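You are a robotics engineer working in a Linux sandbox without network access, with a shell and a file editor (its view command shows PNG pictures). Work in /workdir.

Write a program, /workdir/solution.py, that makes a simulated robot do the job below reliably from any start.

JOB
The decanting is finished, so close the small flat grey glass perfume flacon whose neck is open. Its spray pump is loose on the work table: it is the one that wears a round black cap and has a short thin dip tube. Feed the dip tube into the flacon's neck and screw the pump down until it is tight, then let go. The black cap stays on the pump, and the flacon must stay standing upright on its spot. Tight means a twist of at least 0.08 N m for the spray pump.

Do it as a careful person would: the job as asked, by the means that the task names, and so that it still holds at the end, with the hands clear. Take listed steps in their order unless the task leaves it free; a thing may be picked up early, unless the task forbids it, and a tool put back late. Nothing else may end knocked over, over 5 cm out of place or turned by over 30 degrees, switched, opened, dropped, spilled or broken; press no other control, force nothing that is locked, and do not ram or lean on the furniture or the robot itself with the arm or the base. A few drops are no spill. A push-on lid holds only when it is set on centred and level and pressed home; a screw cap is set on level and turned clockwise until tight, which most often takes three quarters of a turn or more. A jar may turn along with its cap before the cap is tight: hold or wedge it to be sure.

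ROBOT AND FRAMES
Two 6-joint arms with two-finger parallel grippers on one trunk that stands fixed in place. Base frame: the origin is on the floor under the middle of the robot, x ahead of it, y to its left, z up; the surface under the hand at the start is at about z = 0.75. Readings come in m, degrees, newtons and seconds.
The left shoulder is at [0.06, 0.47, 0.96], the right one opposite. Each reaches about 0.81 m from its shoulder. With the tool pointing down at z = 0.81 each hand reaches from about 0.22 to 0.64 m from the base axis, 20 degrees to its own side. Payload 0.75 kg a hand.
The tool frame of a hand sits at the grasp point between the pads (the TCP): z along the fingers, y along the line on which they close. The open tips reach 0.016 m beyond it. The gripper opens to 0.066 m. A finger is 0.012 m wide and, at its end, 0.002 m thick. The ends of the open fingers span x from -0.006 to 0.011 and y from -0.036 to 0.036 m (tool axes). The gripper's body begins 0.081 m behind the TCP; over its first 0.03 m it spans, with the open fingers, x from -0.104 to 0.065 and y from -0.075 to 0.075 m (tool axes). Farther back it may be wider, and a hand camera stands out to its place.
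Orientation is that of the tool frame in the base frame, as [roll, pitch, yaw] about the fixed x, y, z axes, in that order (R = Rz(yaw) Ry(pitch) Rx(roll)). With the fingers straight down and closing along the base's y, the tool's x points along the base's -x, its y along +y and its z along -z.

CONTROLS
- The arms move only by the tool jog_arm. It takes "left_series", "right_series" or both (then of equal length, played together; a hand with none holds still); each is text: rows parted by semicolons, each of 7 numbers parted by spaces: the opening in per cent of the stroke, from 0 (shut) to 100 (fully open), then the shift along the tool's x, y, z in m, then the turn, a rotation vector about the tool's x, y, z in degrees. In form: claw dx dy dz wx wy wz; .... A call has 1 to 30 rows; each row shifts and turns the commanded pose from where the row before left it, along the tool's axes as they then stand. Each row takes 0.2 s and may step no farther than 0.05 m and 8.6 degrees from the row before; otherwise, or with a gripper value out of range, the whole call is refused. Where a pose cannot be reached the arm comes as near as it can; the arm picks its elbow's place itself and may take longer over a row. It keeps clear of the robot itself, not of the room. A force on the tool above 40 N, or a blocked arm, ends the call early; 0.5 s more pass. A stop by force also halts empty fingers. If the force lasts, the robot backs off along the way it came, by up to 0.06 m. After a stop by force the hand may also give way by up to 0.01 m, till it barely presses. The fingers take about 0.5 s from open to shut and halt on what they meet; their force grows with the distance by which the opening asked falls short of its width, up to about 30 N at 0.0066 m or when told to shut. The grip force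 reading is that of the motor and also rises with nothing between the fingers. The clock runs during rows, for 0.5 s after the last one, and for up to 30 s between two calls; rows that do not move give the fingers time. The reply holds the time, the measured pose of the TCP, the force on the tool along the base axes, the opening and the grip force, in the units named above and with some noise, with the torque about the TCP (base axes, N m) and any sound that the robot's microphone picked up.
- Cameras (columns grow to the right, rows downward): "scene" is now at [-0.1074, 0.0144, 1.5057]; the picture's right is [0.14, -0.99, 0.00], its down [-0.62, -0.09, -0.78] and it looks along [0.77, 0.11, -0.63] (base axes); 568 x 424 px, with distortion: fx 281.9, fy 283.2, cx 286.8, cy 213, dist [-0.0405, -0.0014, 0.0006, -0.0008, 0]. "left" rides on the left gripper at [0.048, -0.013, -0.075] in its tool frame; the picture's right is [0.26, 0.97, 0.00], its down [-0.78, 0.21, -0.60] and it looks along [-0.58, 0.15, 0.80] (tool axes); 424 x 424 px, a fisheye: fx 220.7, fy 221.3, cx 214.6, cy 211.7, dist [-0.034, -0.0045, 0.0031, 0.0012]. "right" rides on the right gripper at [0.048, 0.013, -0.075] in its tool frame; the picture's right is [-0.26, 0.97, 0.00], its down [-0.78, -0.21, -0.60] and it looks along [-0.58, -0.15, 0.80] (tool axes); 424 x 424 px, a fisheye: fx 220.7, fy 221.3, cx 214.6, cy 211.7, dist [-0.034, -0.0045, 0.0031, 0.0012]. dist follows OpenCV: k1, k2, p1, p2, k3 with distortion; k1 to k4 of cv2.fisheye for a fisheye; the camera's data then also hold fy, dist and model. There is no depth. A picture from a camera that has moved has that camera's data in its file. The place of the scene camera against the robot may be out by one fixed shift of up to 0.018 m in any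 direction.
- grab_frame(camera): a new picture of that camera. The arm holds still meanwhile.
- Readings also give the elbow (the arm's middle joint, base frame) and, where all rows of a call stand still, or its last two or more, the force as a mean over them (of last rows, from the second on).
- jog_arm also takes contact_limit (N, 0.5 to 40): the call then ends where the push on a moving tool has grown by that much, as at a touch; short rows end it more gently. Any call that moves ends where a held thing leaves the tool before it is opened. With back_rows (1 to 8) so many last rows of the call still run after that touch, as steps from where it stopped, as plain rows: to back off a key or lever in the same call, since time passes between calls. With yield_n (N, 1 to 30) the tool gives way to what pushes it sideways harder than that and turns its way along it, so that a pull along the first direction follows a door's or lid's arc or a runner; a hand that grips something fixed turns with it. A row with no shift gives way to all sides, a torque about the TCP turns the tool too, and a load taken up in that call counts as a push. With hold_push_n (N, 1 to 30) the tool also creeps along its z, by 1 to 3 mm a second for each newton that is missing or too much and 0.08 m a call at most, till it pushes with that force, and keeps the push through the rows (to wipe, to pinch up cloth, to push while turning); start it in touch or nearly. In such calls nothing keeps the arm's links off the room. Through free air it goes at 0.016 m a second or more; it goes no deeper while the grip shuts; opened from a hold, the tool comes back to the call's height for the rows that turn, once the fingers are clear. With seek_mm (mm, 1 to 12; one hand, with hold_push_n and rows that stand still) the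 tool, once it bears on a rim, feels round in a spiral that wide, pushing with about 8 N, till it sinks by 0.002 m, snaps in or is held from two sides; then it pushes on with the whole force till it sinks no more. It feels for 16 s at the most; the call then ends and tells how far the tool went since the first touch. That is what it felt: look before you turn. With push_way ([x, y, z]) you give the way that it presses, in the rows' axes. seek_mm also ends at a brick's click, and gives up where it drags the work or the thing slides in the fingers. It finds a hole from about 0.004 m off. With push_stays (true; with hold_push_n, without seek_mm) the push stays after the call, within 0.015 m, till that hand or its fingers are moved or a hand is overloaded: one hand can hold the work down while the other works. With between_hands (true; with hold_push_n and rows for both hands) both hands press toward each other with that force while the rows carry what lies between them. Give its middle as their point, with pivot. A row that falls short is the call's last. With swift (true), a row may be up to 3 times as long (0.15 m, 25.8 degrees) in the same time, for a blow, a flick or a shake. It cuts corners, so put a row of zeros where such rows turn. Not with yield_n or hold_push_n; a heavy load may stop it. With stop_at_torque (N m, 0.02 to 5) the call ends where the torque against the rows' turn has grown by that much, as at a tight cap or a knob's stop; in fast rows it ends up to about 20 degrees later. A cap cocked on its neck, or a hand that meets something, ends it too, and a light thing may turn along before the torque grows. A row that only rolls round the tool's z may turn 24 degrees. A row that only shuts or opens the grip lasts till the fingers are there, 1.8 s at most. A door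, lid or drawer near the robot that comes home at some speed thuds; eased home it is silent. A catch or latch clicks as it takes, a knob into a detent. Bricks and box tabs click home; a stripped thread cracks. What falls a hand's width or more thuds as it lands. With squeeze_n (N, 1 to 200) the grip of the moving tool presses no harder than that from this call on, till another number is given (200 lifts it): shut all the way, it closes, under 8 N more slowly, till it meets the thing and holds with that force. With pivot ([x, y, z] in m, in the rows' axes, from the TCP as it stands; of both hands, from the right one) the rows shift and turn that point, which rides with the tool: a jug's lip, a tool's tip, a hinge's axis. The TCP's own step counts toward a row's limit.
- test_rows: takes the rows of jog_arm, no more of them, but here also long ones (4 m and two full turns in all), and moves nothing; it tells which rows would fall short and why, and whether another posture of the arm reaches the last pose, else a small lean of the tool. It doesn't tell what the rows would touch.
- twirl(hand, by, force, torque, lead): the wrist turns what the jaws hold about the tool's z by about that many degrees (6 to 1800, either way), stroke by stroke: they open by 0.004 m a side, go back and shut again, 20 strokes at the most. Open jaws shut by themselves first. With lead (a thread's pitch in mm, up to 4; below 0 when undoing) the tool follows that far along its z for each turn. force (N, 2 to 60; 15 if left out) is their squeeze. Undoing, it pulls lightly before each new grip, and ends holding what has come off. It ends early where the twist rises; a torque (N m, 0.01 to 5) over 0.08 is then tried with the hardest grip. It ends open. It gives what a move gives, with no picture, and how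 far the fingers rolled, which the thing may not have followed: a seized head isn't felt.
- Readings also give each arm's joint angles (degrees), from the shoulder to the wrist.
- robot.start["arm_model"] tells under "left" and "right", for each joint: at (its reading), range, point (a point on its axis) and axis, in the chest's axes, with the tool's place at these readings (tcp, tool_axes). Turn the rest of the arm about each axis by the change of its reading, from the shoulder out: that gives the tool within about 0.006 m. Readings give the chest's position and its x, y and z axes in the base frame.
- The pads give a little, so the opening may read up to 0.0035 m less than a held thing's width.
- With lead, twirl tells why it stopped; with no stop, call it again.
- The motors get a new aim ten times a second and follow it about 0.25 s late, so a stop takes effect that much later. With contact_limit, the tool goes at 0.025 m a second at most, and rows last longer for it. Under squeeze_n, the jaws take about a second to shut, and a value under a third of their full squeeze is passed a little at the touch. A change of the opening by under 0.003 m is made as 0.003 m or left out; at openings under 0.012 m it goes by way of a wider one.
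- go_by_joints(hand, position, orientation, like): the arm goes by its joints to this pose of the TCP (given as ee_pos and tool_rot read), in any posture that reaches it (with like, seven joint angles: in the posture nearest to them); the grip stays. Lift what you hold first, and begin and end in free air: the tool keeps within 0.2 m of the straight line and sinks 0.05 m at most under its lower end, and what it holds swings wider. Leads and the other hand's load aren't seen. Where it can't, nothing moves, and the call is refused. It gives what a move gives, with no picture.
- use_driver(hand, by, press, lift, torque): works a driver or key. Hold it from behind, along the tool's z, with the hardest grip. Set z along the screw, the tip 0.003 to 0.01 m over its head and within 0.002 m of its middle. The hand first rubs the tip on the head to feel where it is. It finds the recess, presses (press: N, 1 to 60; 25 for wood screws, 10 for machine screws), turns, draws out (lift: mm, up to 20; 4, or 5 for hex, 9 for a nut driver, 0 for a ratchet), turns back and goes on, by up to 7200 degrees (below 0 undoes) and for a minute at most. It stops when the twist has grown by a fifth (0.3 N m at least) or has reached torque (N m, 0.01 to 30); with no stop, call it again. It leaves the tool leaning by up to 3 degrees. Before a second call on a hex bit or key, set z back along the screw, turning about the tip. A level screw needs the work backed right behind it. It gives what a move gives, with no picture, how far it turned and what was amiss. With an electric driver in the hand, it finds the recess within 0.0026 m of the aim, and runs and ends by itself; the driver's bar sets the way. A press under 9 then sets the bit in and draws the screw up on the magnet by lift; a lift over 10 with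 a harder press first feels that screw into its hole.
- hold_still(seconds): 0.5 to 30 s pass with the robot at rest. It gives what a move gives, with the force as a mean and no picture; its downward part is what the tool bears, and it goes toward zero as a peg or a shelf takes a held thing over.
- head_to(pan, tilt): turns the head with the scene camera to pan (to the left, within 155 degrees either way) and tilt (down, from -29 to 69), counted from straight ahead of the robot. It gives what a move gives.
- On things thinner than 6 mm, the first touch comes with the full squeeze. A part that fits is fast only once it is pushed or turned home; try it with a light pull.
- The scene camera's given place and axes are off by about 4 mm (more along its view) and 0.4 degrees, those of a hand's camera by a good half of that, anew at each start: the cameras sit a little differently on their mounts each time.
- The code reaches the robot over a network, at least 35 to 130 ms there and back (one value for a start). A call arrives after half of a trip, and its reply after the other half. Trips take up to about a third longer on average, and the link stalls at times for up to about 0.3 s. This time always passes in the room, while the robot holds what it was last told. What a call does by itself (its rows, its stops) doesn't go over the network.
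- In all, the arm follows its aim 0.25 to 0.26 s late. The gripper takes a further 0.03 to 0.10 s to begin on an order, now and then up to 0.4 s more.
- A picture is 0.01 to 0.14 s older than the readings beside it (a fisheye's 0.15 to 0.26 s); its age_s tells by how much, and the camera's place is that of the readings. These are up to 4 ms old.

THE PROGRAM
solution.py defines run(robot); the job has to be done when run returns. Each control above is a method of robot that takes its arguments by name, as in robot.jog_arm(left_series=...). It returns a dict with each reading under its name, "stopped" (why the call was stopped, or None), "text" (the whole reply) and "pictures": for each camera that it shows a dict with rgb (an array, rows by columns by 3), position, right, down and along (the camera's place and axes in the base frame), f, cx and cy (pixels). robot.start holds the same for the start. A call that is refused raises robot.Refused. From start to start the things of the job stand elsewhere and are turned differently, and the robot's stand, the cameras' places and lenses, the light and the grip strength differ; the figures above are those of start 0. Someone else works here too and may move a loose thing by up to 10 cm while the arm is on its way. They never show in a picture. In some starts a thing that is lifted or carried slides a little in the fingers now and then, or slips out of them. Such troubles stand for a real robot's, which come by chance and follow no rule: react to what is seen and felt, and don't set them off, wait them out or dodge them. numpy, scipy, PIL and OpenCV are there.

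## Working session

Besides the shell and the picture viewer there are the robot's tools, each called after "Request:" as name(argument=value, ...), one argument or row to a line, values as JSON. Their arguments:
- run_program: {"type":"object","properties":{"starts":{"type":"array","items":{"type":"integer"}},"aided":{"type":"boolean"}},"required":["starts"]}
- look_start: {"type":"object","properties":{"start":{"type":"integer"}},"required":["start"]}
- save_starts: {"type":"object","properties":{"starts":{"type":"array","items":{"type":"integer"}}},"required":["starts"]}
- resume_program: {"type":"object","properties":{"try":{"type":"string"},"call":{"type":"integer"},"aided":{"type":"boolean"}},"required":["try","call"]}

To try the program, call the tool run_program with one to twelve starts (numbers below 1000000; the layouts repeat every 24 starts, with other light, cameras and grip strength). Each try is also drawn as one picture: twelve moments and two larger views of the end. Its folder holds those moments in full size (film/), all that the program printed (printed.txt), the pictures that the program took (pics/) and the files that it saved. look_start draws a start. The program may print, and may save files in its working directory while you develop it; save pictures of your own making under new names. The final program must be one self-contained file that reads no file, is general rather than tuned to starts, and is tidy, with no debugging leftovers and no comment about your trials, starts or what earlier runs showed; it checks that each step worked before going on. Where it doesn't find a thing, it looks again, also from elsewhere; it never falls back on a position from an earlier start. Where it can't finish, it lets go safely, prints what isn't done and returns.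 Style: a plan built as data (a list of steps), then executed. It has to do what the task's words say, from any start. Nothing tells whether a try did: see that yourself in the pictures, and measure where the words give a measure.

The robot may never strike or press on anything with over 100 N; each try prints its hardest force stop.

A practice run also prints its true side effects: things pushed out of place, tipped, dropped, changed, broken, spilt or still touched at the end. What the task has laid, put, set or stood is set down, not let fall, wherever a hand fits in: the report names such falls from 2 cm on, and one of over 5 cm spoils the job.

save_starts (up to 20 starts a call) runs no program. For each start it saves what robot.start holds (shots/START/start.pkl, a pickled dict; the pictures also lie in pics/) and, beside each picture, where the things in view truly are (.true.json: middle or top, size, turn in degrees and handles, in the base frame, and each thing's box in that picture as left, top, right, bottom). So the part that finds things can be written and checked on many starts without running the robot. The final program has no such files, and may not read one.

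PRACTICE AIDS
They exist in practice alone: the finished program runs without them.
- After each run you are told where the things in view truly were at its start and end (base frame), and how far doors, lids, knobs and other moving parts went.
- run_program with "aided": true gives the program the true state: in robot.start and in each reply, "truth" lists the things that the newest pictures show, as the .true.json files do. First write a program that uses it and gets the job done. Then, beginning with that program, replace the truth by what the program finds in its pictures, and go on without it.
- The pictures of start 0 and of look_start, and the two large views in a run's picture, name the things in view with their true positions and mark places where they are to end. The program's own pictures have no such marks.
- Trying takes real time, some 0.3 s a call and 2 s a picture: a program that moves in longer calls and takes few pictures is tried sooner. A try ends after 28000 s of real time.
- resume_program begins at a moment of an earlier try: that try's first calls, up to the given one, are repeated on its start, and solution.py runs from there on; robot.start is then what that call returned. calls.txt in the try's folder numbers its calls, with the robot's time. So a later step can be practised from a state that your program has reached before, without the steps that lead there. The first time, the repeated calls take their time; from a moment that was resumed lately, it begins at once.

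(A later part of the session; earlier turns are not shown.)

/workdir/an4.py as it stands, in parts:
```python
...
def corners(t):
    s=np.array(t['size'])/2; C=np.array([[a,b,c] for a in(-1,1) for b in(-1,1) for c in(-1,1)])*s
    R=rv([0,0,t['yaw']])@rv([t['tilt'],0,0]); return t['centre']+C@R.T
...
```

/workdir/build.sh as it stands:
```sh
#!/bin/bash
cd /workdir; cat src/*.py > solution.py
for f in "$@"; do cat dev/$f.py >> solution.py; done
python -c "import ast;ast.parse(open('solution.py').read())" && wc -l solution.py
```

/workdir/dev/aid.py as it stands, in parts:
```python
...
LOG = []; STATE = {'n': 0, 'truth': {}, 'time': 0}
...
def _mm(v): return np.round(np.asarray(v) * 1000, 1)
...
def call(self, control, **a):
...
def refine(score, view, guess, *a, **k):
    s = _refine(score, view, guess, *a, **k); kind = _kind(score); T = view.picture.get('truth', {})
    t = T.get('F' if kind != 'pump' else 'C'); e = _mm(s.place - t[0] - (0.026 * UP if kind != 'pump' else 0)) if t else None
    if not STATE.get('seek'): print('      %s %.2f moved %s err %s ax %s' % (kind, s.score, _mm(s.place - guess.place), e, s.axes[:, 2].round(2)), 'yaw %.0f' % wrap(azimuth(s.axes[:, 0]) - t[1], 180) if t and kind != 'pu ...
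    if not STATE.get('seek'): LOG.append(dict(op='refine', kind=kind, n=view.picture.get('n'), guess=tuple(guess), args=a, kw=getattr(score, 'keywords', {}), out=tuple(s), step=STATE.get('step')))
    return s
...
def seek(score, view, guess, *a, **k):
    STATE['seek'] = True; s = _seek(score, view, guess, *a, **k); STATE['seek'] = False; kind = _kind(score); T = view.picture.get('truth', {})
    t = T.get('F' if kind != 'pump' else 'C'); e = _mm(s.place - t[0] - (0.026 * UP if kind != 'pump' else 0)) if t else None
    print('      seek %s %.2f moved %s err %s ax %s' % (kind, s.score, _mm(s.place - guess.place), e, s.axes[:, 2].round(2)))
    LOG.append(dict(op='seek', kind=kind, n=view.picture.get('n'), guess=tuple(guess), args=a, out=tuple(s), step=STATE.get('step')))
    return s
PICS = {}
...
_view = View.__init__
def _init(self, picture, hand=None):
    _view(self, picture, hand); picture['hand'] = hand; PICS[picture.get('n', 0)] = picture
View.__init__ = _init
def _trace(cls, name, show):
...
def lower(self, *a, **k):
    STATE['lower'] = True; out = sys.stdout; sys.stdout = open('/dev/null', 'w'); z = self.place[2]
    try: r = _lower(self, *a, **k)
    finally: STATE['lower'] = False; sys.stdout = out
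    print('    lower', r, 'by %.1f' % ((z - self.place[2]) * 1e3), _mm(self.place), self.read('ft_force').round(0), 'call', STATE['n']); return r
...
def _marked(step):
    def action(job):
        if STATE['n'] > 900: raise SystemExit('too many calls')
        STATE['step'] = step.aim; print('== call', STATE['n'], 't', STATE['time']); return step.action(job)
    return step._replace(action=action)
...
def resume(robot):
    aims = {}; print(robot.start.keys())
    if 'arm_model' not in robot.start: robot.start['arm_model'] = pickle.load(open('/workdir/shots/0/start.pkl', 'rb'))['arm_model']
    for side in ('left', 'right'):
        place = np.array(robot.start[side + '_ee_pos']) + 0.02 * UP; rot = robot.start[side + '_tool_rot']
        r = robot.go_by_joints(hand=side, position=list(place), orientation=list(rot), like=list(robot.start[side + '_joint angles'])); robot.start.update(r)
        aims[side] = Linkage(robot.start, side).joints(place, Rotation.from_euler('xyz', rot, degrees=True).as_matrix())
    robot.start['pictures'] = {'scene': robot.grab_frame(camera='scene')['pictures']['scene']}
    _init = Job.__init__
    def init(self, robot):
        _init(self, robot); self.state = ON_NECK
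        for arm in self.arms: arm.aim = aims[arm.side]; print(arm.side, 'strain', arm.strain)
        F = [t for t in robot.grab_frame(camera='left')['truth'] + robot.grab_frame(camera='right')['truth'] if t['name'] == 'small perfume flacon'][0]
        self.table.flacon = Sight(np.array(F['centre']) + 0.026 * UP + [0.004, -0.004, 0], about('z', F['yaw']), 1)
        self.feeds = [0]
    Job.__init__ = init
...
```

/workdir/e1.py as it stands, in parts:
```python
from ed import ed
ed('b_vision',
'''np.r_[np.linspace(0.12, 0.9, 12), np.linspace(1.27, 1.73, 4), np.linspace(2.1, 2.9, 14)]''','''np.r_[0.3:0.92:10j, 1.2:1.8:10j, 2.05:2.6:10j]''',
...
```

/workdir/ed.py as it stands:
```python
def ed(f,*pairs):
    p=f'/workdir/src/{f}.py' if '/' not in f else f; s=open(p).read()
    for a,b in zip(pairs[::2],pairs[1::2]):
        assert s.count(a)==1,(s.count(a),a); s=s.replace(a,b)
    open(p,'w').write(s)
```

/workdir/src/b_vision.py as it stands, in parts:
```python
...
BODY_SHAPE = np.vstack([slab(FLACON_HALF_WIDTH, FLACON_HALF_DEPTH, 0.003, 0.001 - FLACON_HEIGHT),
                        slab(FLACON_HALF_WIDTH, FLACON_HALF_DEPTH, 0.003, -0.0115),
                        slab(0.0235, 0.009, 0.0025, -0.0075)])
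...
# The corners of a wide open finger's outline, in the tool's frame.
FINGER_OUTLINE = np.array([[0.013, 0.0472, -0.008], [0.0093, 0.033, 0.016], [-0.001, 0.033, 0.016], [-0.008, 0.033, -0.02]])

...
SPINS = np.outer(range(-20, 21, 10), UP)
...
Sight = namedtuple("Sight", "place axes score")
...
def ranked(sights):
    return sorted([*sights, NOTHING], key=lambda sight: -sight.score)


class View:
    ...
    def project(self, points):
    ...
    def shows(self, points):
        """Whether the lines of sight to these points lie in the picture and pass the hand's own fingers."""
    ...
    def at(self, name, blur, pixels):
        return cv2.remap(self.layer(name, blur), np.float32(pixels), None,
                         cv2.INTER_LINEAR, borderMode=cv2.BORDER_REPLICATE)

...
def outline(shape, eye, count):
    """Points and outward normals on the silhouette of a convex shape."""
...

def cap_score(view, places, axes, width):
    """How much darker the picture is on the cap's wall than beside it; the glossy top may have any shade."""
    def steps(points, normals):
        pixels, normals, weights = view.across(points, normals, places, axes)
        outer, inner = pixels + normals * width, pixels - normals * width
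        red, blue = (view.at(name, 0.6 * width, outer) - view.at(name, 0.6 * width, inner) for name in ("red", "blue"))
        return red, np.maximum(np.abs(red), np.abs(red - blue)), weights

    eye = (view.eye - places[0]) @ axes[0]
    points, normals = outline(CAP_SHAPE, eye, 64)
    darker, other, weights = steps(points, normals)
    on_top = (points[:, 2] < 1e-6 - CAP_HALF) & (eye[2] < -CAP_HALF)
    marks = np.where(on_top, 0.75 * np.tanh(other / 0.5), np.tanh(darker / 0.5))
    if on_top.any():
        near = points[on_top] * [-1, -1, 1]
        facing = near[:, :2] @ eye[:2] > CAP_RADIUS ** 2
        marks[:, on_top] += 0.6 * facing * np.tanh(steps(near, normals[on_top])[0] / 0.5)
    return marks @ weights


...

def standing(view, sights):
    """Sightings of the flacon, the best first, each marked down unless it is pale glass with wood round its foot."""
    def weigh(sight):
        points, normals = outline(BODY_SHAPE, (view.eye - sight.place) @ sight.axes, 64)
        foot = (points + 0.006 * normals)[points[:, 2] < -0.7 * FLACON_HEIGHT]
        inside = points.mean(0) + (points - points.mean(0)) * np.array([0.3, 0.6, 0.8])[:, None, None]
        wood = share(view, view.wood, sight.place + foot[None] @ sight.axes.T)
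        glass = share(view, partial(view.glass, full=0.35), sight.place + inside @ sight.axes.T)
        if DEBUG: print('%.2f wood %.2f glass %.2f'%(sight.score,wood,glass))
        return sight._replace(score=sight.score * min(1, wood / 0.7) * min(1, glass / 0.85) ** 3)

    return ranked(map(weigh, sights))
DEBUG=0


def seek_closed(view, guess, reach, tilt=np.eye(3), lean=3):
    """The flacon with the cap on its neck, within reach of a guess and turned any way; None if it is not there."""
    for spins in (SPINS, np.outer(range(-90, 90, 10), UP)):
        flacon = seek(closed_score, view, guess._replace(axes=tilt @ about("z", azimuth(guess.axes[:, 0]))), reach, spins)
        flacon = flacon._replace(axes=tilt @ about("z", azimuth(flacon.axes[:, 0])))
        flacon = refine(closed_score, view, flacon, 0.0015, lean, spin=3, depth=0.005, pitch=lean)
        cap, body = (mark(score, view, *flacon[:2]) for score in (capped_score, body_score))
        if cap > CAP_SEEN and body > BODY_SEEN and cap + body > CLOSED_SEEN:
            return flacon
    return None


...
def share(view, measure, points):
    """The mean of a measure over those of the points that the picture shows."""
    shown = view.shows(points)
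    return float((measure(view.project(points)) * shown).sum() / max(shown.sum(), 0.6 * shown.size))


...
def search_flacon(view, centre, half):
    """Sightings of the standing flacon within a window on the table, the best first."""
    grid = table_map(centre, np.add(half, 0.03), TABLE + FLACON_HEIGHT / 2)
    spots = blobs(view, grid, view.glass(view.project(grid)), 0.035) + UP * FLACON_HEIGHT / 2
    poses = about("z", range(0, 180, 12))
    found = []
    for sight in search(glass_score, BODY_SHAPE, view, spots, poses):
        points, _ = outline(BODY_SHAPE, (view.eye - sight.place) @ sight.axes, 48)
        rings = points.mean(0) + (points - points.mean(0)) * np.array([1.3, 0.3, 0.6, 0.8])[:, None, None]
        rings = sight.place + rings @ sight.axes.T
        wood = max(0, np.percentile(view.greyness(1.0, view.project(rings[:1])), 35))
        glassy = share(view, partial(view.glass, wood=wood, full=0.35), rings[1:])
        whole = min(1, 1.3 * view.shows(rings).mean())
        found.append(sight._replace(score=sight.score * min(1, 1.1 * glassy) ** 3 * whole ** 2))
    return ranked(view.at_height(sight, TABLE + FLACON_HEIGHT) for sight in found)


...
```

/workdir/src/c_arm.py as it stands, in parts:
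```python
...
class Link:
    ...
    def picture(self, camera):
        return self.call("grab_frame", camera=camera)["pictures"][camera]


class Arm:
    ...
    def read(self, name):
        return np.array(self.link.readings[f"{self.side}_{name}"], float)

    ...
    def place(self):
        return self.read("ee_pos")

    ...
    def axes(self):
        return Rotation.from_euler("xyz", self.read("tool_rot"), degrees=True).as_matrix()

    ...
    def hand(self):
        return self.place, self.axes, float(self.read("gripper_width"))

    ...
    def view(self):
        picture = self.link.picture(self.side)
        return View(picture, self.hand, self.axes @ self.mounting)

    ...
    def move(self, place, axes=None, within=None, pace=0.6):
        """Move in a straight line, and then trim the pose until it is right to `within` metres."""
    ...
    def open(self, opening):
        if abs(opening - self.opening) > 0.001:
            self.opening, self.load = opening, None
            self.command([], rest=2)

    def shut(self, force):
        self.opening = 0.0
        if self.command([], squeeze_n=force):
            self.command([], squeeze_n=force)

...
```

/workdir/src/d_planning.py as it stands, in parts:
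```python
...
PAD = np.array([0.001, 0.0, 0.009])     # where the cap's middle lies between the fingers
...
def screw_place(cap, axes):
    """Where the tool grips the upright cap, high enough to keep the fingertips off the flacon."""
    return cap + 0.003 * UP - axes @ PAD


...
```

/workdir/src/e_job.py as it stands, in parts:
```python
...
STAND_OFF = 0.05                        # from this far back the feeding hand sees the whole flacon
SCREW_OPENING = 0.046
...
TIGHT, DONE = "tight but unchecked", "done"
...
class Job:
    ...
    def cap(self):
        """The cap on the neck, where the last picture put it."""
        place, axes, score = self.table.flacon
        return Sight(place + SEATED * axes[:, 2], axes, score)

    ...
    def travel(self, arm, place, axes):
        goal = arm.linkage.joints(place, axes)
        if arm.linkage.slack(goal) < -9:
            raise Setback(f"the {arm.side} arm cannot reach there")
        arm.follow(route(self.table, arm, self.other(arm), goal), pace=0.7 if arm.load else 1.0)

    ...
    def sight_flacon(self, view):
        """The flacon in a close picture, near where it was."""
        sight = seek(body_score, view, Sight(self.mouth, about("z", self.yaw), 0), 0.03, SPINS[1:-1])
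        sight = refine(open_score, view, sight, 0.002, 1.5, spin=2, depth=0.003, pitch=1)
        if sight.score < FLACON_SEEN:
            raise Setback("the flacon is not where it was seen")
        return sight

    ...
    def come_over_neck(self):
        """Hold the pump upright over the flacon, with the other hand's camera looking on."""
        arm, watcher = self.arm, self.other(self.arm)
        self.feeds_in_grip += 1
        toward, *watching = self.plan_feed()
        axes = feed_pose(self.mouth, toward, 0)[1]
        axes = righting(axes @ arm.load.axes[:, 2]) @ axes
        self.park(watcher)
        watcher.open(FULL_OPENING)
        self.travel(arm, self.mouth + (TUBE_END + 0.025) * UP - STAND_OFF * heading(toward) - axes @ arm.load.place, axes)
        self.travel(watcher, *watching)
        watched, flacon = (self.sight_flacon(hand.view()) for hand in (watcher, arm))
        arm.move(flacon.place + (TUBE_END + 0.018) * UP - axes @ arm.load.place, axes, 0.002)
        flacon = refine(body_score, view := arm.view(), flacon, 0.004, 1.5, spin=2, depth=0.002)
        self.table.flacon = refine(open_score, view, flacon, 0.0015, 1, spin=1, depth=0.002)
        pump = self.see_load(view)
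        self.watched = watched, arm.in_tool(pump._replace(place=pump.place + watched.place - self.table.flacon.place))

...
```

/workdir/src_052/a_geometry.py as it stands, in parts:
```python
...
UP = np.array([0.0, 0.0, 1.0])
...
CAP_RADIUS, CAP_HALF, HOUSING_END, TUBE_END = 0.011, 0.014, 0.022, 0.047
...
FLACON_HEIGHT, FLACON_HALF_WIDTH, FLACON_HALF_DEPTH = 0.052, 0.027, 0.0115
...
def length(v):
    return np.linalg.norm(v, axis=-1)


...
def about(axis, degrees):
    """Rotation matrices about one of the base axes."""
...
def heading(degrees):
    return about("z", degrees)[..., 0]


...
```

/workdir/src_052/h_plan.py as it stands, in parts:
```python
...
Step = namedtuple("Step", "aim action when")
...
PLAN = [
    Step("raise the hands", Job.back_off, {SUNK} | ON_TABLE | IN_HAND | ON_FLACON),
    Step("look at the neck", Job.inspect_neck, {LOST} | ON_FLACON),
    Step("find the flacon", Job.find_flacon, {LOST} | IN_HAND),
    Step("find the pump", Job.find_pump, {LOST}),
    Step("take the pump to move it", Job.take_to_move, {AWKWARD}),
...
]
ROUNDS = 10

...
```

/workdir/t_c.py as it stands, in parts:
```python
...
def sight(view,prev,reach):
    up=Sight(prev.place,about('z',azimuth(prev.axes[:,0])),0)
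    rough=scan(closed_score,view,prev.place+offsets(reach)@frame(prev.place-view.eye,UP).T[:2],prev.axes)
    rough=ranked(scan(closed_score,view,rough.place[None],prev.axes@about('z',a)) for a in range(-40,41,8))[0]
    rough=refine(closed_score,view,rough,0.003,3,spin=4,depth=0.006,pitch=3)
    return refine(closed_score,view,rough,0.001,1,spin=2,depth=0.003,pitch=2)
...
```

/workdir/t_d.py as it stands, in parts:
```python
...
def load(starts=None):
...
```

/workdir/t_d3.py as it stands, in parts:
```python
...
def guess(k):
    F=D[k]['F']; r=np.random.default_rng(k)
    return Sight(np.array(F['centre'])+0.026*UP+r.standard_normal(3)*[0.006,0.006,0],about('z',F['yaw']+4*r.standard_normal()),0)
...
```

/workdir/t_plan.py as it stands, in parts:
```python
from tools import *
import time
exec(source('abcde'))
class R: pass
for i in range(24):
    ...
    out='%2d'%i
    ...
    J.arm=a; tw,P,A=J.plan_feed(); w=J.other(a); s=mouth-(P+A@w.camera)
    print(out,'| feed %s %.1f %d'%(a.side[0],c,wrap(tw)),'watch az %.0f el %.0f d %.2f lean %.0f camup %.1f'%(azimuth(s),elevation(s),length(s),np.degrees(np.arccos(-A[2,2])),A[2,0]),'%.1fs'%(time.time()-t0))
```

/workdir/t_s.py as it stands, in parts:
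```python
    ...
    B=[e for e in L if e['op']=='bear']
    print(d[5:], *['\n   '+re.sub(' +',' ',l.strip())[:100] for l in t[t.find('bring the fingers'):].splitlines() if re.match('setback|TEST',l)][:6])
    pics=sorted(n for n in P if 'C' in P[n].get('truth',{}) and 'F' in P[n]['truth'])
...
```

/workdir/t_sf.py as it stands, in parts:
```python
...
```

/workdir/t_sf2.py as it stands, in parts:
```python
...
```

```bash
cd /workdir && export OMP_NUM_THREADS=1 && python - <<'E'
import pickle,numpy as np
np.set_printoptions(precision=2,floatmode='fixed',sign=' ',suppress=True,linewidth=150)
T,F=pickle.load(open('sf4.pkl','rb'))
w=lambda X: X[:,0]*np.clip((0.36-X[:,7])/0.12,0,1)*np.minimum(1,X[:,1]/0.65)
print(np.sort(w(T))[:6]); o=np.argsort(-w(F))[:16]; print(np.c_[w(F)[o],F[o]])
from ed import ed
s=open('src/b_vision.py').read(); a=s.index('def standing('); b=s.index('def seek_closed(')
s=s[:a]+'''def standing(view, sights):
    """Sightings of the flacon, the best first, each marked down unless it is evenly bright with wood round its foot."""
    def weigh(sight):
        points, normals = outline(BODY_SHAPE, (view.eye - sight.place) @ sight.axes, 64)
        foot = (points + 0.006 * normals)[None, points[:, 2] < -0.7 * FLACON_HEIGHT]
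        inside = sight.place + scaled(points, (0.2, 0.4, 0.6, 0.8)) @ sight.axes.T
        wood = share(view, view.wood, sight.place + foot @ sight.axes.T)
        mottled = np.ma.array(view.at("light", 1.0, view.project(inside)), mask=~view.shows(inside)).std() or 1.0
        return sight._replace(score=sight.score * min(1, wood / 0.65) * np.interp(mottled, (0.24, 0.36), (1, 0)))

    return ranked(map(weigh, sights))


'''+s[b:]
open('src/b_vision.py','w').write(s)
ed('b_vision','''def cap_score(''','''def scaled(points, factors):
    """Copies of an outline, shrunk or grown about its middle."""
    return points.mean(0) + np.multiply.outer(factors, points - points.mean(0))


def cap_score(''','''        rings = points.mean(0) + (points - points.mean(0)) * np.array([1.3, 0.3, 0.6, 0.8])[:, None, None]
        rings = sight.place + rings @ sight.axes.T
''','''        rings = sight.place + scaled(points, (1.3, 0.3, 0.6, 0.8)) @ sight.axes.T
''')
E
(python t_sf.py seek_open 0 > /tmp/o0 & python t_sf.py seek_open 1 > /tmp/o1; wait; tail -qn1 /tmp/o0 /tmp/o1); python t_sf2.py
```

```text
[ 0.63  0.65  0.67  0.69  0.70  0.71]
[[  0.84   0.84   0.79   1.00   1.00   0.21   0.35   0.43   0.14   0.38   0.47   1.00   7.00]
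 [  0.82   0.82   0.71   1.00   1.00   0.19   0.35   0.45   0.13   0.38   0.47   1.00   7.00]
 [  0.80   0.80   0.68   0.00   1.00   0.04   0.19   0.25   0.11   0.56   1.00   1.00  83.00]
 [  0.74   0.74   0.68   0.00   1.00   0.05   0.18   0.25   0.11   0.56   1.00   1.00  77.00]
 [  0.68   0.68   0.77   0.99   1.00   0.23   0.31   0.44   0.20   0.54   1.00   1.00 117.00]
 [  0.66   0.66   0.65   0.00   1.00  -0.20   0.08   0.38   0.23   0.81   1.00   0.90 149.00]
 [  0.65   0.65   1.00   1.00   1.00  -0.09   0.13   0.21   0.15   1.00   1.00   1.00  31.00]
 [  0.65   0.65   0.73   0.11   1.00  -0.06   0.05   0.16   0.11  -0.02   0.20   1.00   3.00]
 [  0.64   0.64   0.69   0.00   0.00   0.39   0.53   0.58   0.19   0.99   1.00   1.00  26.00]
 [  0.63   0.69   0.59   0.09   0.53   0.46   0.60   0.69   0.23   1.00   1.00   1.00  33.00]
 [  0.61   0.61   0.68   0.39   0.90  -0.14  -0.05   0.06   0.11  -0.02   0.41   1.00   5.00]
 [  0.60   0.68   0.95   0.89   1.00   0.08   0.18   0.68   0.25  -0.11   0.61   1.00   5.00]
 [  0.60   0.60   1.00   0.00   1.00  -0.68  -0.42  -0.35   0.23   0.26   0.38   0.86 154.00]
 [  0.59   0.59   0.78   0.29   0.91  -0.18  -0.05   0.10   0.21  -0.45  -0.28   1.00 129.00]
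 [  0.59   0.59   0.98   0.93   1.00  -0.14   0.05   0.16   0.16  -0.38  -0.25   1.00 123.00]
 [  0.58   0.75   0.51   1.00   1.00   0.04   0.16   0.27   0.15   0.40   1.00   1.00  99.00]]
time 1.2052818597891393 score [0.61 0.85 0.95] err [0. 0. 0.]
time 1.2010856897403033 score [0.53 0.83 0.92] err [0. 0. 0.]
3 030_start48 109 feeder 0.99 -> 0.79  moved 0
5 030_start48 175 feeder 0.99 -> 1.14  moved 1
29 030_start54 213 feeder 0.88 -> 0.93  moved 10
36 030_start55 481 watch 0.50 -> 0.49  moved 4
37 030_start55 482 feeder 0.55 -> 0.46  moved 12
38 030_start55 505 watch 0.47 -> 0.54  moved 2
39 030_start55 506 feeder 0.54 -> 0.53  moved 0
40 030_start55 708 watch 0.52 -> 0.54  moved 2
41 030_start55 709 feeder 0.43 -> 0.42  moved 16
42 030_start55 732 watch 0.35 -> 0.53  moved 68
43 030_start55 733 feeder 0.41 -> 0.42  moved 0
45 030_start55 817 feeder 0.48 -> 0.53  moved 18
46 030_start55 847 watch 0.61 -> 0.62  moved 1
47 030_start55 848 feeder 0.55 -> 0.59  moved 22
68 048_start25 86 watch 1.18 -> 1.02  moved 0
121 054_start44 86 feeder 0.77 -> 0.87  moved 72
125 054_start44 173 feeder 0.61 -> 0.94  moved 66
127 054_start44 190 feeder 0.60 -> 0.67  moved 87
131 054_start44 284 feeder 0.62 -> 0.69  moved 89
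133 054_start44 357 feeder 0.54 -> 1.06  moved 69
135 054_start44 369 feeder 0.88 -> 1.21  moved 1
143 054_start51 115 feeder 1.00 -> 1.02  moved 3
```

View /workdir/m.png

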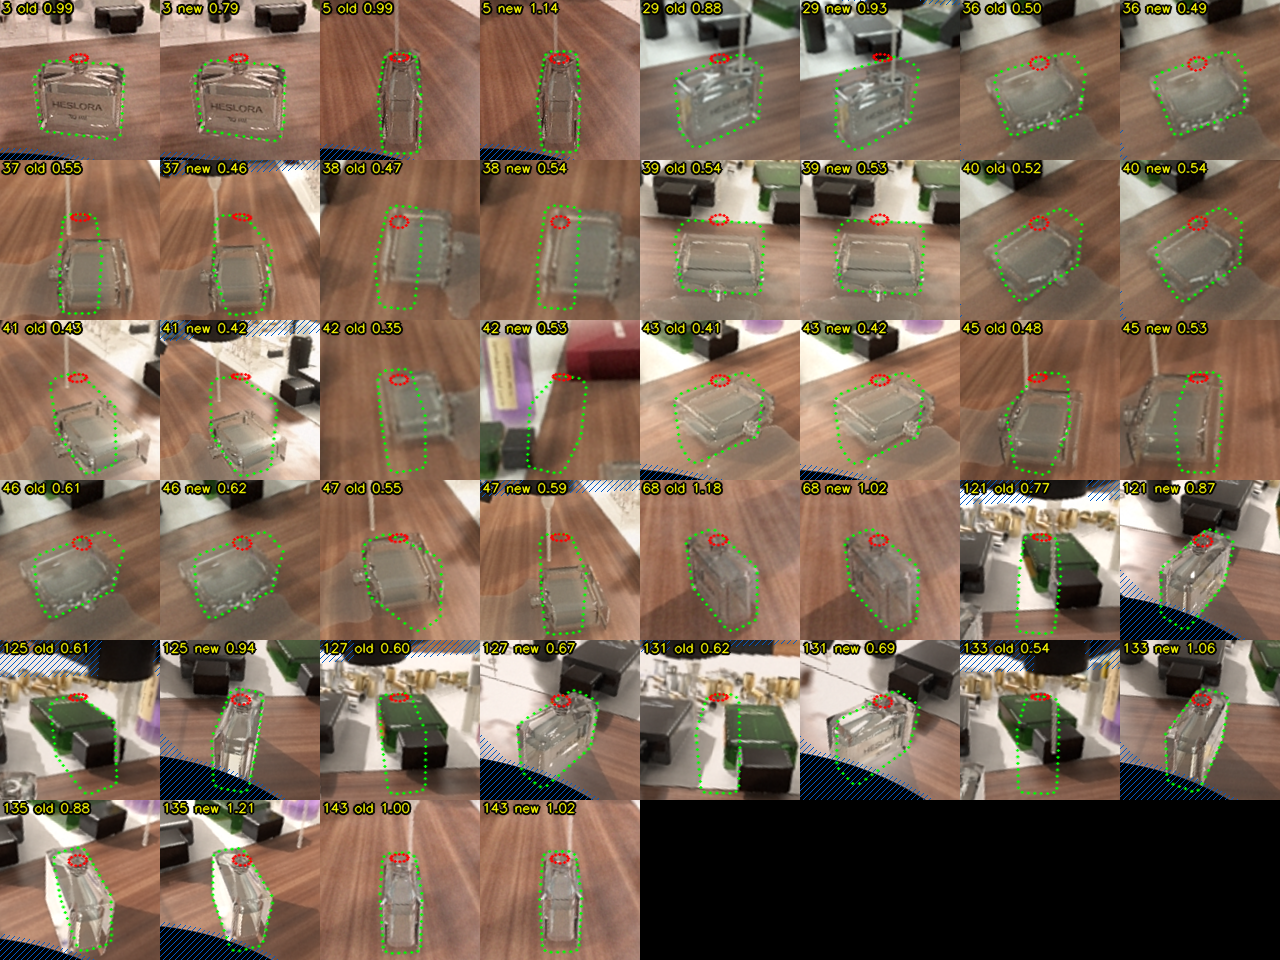

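```bash
cd /workdir && export OMP_NUM_THREADS=1 && python - <<'E'
import re,glob,numpy as np
W=[]
for d in sorted(glob.glob('runs/0[45]*')):
    try: t=open(d+'/debug.txt').read()
    except: continue
    k=t.find('bring the fingers')
    f=lambda t:[(float(a)*1e3,float(b)) for a,b in re.findall(r"shut \('\w+', ([\d.]+), ([\d.]+)",t)]
    a,b=f(t[:k] if k>0 else t),f(t[k:]) if k>0 else []
    if b: print(d[5:],'pick',[round(x[0],1) for x in a][:3],'screw',[round(x[0],1) for x in b][:9],'F %.0f'%b[0][1])
E
```

```text
048_start24 pick [20.5, 20.1] screw [20.5, 20.5, 20.5, 20.5, 19.9, 19.9, 20.1, 20.1, 20.1] F 25
048_start25 pick [20.5, 20.2] screw [20.2, 20.2, 20.2, 20.2, 20.2, 20.2, 20.2] F 26
048_start26 pick [19.9, 20.1] screw [20.2, 20.1, 20.1, 20.1, 20.1, 20.1, 20.1] F 33
048_start27 pick [20.5, 20.3] screw [20.5, 20.5, 20.0, 20.3, 20.0, 20.5, 20.5, 20.3, 20.3] F 22
048_start28 pick [20.0, 20.2] screw [20.0, 20.5, 20.5, 20.5] F 26
048_start31 pick [20.1, 20.1] screw [20.1, 20.1, 20.1, 20.1, 20.1, 20.1, 20.1, 20.1, 20.1] F 23
051_start28 pick [20.0, 20.0] screw [20.2, 20.2, 20.2, 20.0, 20.5, 20.5, 20.7] F 26
051_start30 pick [20.5, 20.0] screw [20.0, 20.0, 20.0, 20.0, 20.0, 20.0, 20.2] F 33
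051_start32 pick [20.2, 20.0] screw [20.5, 20.3, 20.3, 20.2, 20.2, 20.0, 20.0, 20.2] F 32
051_start33 pick [20.1, 20.1] screw [20.1, 20.1, 20.1, 20.1, 20.7, 20.1] F 25
051_start34 pick [19.9, 19.9] screw [20.4, 20.2, 20.2, 19.9, 20.4, 20.4] F 33
051_start35 pick [20.5, 20.1] screw [20.1, 20.1, 20.1, 20.1, 20.1, 22.3] F 25
052_start36 pick [20.0, 20.0] screw [20.2, 20.1, 19.9, 20.1, 20.2, 20.4] F 33
052_start37 pick [20.0, 20.0] screw [20.5, 20.3, 20.3, 20.3, 20.5, 20.3] F 24
052_start38 pick [20.2, 20.0] screw [20.7, 20.5, 20.5, 20.2, 20.5, 20.5] F 24
052_start39 pick [20.4, 20.0] screw [20.0, 20.0, 20.0, 20.0, 20.4, 20.0, 20.0, 20.4] F 33
052_start40 pick [20.0, 20.0] screw [20.0, 20.3, 20.0, 20.3, 20.3, 20.0, 20.3, 20.3, 20.5] F 33
052_start41 pick [20.1, 20.1] screw [20.1, 20.1, 20.1, 20.1, 20.1, 20.5, 20.5] F 32
052_start43 pick [20.1, 20.4] screw [20.4, 20.4, 20.4, 20.4, 20.4, 20.2] F 28
052_start45 pick [20.0, 20.0] screw [20.0, 20.0, 20.0, 20.0, 20.2, 20.2] F 33
052_start46 pick [19.9, 19.9] screw [20.3, 20.4, 20.6, 20.6, 20.1, 19.9] F 30
052_start47 pick [20.1, 20.1] screw [20.4, 20.4, 20.7, 20.7, 20.4, 20.4, 20.7, 20.7, 20.7] F 20
054_start29 pick [20.9, 20.3, 20.3] screw [20.2, 20.3, 20.3, 20.3, 20.5, 20.2] F 20
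054_start42 pick [20.3, 20.0] screw [20.3, 20.0, 20.0, 20.0, 20.0, 20.0, 20.0, 20.6, 20.3] F 30
054_start44 pick [20.6, 19.9, 19.9] screw [19.9, 19.9, 19.9, 19.9, 20.3, 20.3] F 33
054_start48 pick [20.5, 20.2] screw [20.3, 20.3, 20.3, 20.2, 20.2, 20.2, 20.6, 20.2] F 26
054_start49 pick [20.0, 20.0] screw [20.0, 20.0, 19.8, 19.8, 20.4, 20.0] F 29
054_start50 pick [20.2, 20.3] screw [20.4, 20.3, 20.3, 20.3, 20.7, 20.4, 20.3, 20.5] F 19
054_start51 pick [20.5, 20.2] screw [20.3, 20.2, 20.2, 20.5, 20.2, 20.5, 20.2, 20.3, 20.3] F 21
054_start52 pick [19.9, 20.0] screw [20.1, 20.0, 20.0, 20.0, 20.2, 20.5] F 33
054_start53 pick [20.4, 20.0] screw [20.4, 20.4, 20.4, 20.4, 20.7, 19.6] F 28
054_start54 pick [19.9, 19.9] screw [19.9, 19.9, 20.3, 19.9, 19.9, 20.3, 20.3] F 33
054_start55 pick [19.8, 19.8] screw [20.2, 19.8, 19.8, 19.8, 19.8, 19.8, 19.8, 20.2] F 33
054_start71 pick [19.8, 20.1] screw [20.4, 20.4, 20.1, 20.1, 20.4, 20.4, 20.1, 20.1, 20.4] F 33
055_start51 pick [] screw [22.4] F 21
057_start51 pick [] screw [20.3, 20.3, 22.2] F 21
```

```bash
cd /workdir && export OMP_NUM_THREADS=1 && python - <<'E'
from ed import ed
ed('b_vision','''[[0.013, 0.0472, -0.008], [0.0093, 0.033, 0.016], [-0.001, 0.033, 0.016], [-0.008, 0.033, -0.02]]''','''[[0.013, 0.0472, -0.0085], [0.0093, 0.033, 0.0155], [-0.001, 0.033, 0.0155], [-0.008, 0.033, -0.0205]]''') if 0 else None
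ed('e_job','''        sight = seek(body_score, view, Sight(self.mouth, about("z", self.yaw), 0), 0.03, SPINS[1:-1])
        sight = refine(open_score, view, sight, 0.002, 1.5, spin=2, depth=0.003, pitch=1)
''','''        sight = seek_open(view, Sight(self.mouth, about("z", self.yaw), 0))
''','''        self.travel(arm, self.mouth + (TUBE_END + 0.025) * UP - STAND_OFF * heading(toward) - axes @ arm.load.place, axes)
        self.travel(watcher, *watching)
        watched, flacon = (self.sight_flacon(hand.view()) for hand in (watcher, arm))
        arm.move(flacon.place + (TUBE_END + 0.018) * UP - axes @ arm.load.place, axes, 0.002)
''','''        over = (TUBE_END + 0.018) * UP - axes @ arm.load.place
        back = over + 0.007 * UP - STAND_OFF * heading(toward)
        self.travel(arm, self.mouth + back, axes)
        self.travel(watcher, *watching)
        watched, flacon = (self.sight_flacon(hand.view()) for hand in (watcher, arm))
        if length((flacon.place - self.mouth)[:2]) > 0.025:
            self.table.flacon = flacon
            arm.move(self.mouth + back, axes)
            flacon = self.sight_flacon(arm.view())
        arm.move(flacon.place + over, axes, 0.002)
''')
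ed('d_planning','cap + 0.003 * UP - axes @ PAD','cap + 0.006 * UP - axes @ PAD')
ed('h_plan','ROUNDS = 10','ROUNDS = 14')
ed('/workdir/dev/aid.py','''def _init(self, picture, hand=None):
    _view(self, picture, hand); picture['hand'] = hand; PICS[picture.get('n', 0)] = picture
''','''def _init(self, picture, hand=None, correction=0.0):
    _view(self, picture, hand, correction); picture = dict(picture, hand=hand, position=self.eye); PICS[picture.get('n', -len(PICS))] = picture
_mount = mounting_error
def mounting_error(view):
    e = _mount(view); print('  mounting', _mm(e)); return e
_seek_open = seek_open
def seek_open(view, guess):
    STATE['seek'] = True; s = _seek_open(view, guess); STATE['seek'] = False; t = view.picture.get('truth', {}).get('F')
    print('      seek open %.2f moved %s err %s ax %s' % (s.score, _mm(s.place - guess.place), _mm(s.place - t[0] - 0.026 * UP) if t else None, s.axes[:, 2].round(2)))
    LOG.append(dict(op='seek', kind='flacon', n=view.picture.get('n'), guess=tuple(guess), args=(), out=tuple(s), step=STATE.get('step'))); return s
''',"""robot.start['pictures'] = {'scene': robot.grab_frame(camera='scene')['pictures']['scene']}""","""robot.start['pictures'] = {c: robot.grab_frame(camera=c)['pictures'][c] for c in ('scene', 'left', 'right')}""")
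s=open('t_s.py').read().replace("t[t.find('bring the fingers'):].splitlines() if re.match('setback|TEST',l)][:6]","t.splitlines() if re.match('setback|TEST',l)][:8]").replace("print(d[5:], *","print(d[5:],re.findall('mounting (.*)',t),re.findall('== (call.*)',t)[-1], *")
open('t_s.py','w').write(s)
E
cat > dev/exp13.py <<'E'

def probe_test(job):
    arm = job.arm; axes = job.stroke.axes(0.0); cap = job.stroke.caps[0.0]
    arm.move(cap + 0.03 * UP - axes @ np.array([0.002, 0, 0.016]), axes, 0.001); arm.shut(10)
    hit = arm.lower(0.03, 0.0012); corners = np.array([[-0.001, 0, 0.016], [0.009, 0, 0.016]]) @ arm.axes.T
    print('TEST probe', hit, 'true top is over estimate by %.1f' % (1e3 * (arm.place[2] + corners[:, 2].min() - cap[2] - CAP_HALF)), 'lean %.0f' % np.degrees(np.arccos(-axes[2, 2])))
    arm.move(arm.place + 0.012 * UP); arm.open(SCREW_OPENING)
PLAN.insert([s.aim for s in PLAN].index('let go'), _marked(Step('probe test', probe_test, {TIGHT})))
E
./build.sh aid exp11 exp13 && python t_plan.py 2>&1 | tail -3 | cut -c1-200
```

```text
1867 solution.py
21 carry l 0.7 [-20, 0, 0] -> [0.45 0.  ] 90 | feed r 0.0 130 watch az -130 el 39 d 0.16 lean 60 camup 0.9 0.9s
22 carry l 0.7 [-20, 180, 0] -> [ 0.42 -0.03] 105 | feed r 0.0 120 watch az -132 el 49 d 0.16 lean 50 camup 0.8 0.9s
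23 carry l 0.3 [-10, 180, 0] -> [0.45 0.12] 270 | feed l 0.0 -20 watch az 85 el 39 d 0.16 lean 60 camup 0.9 0.9s
```

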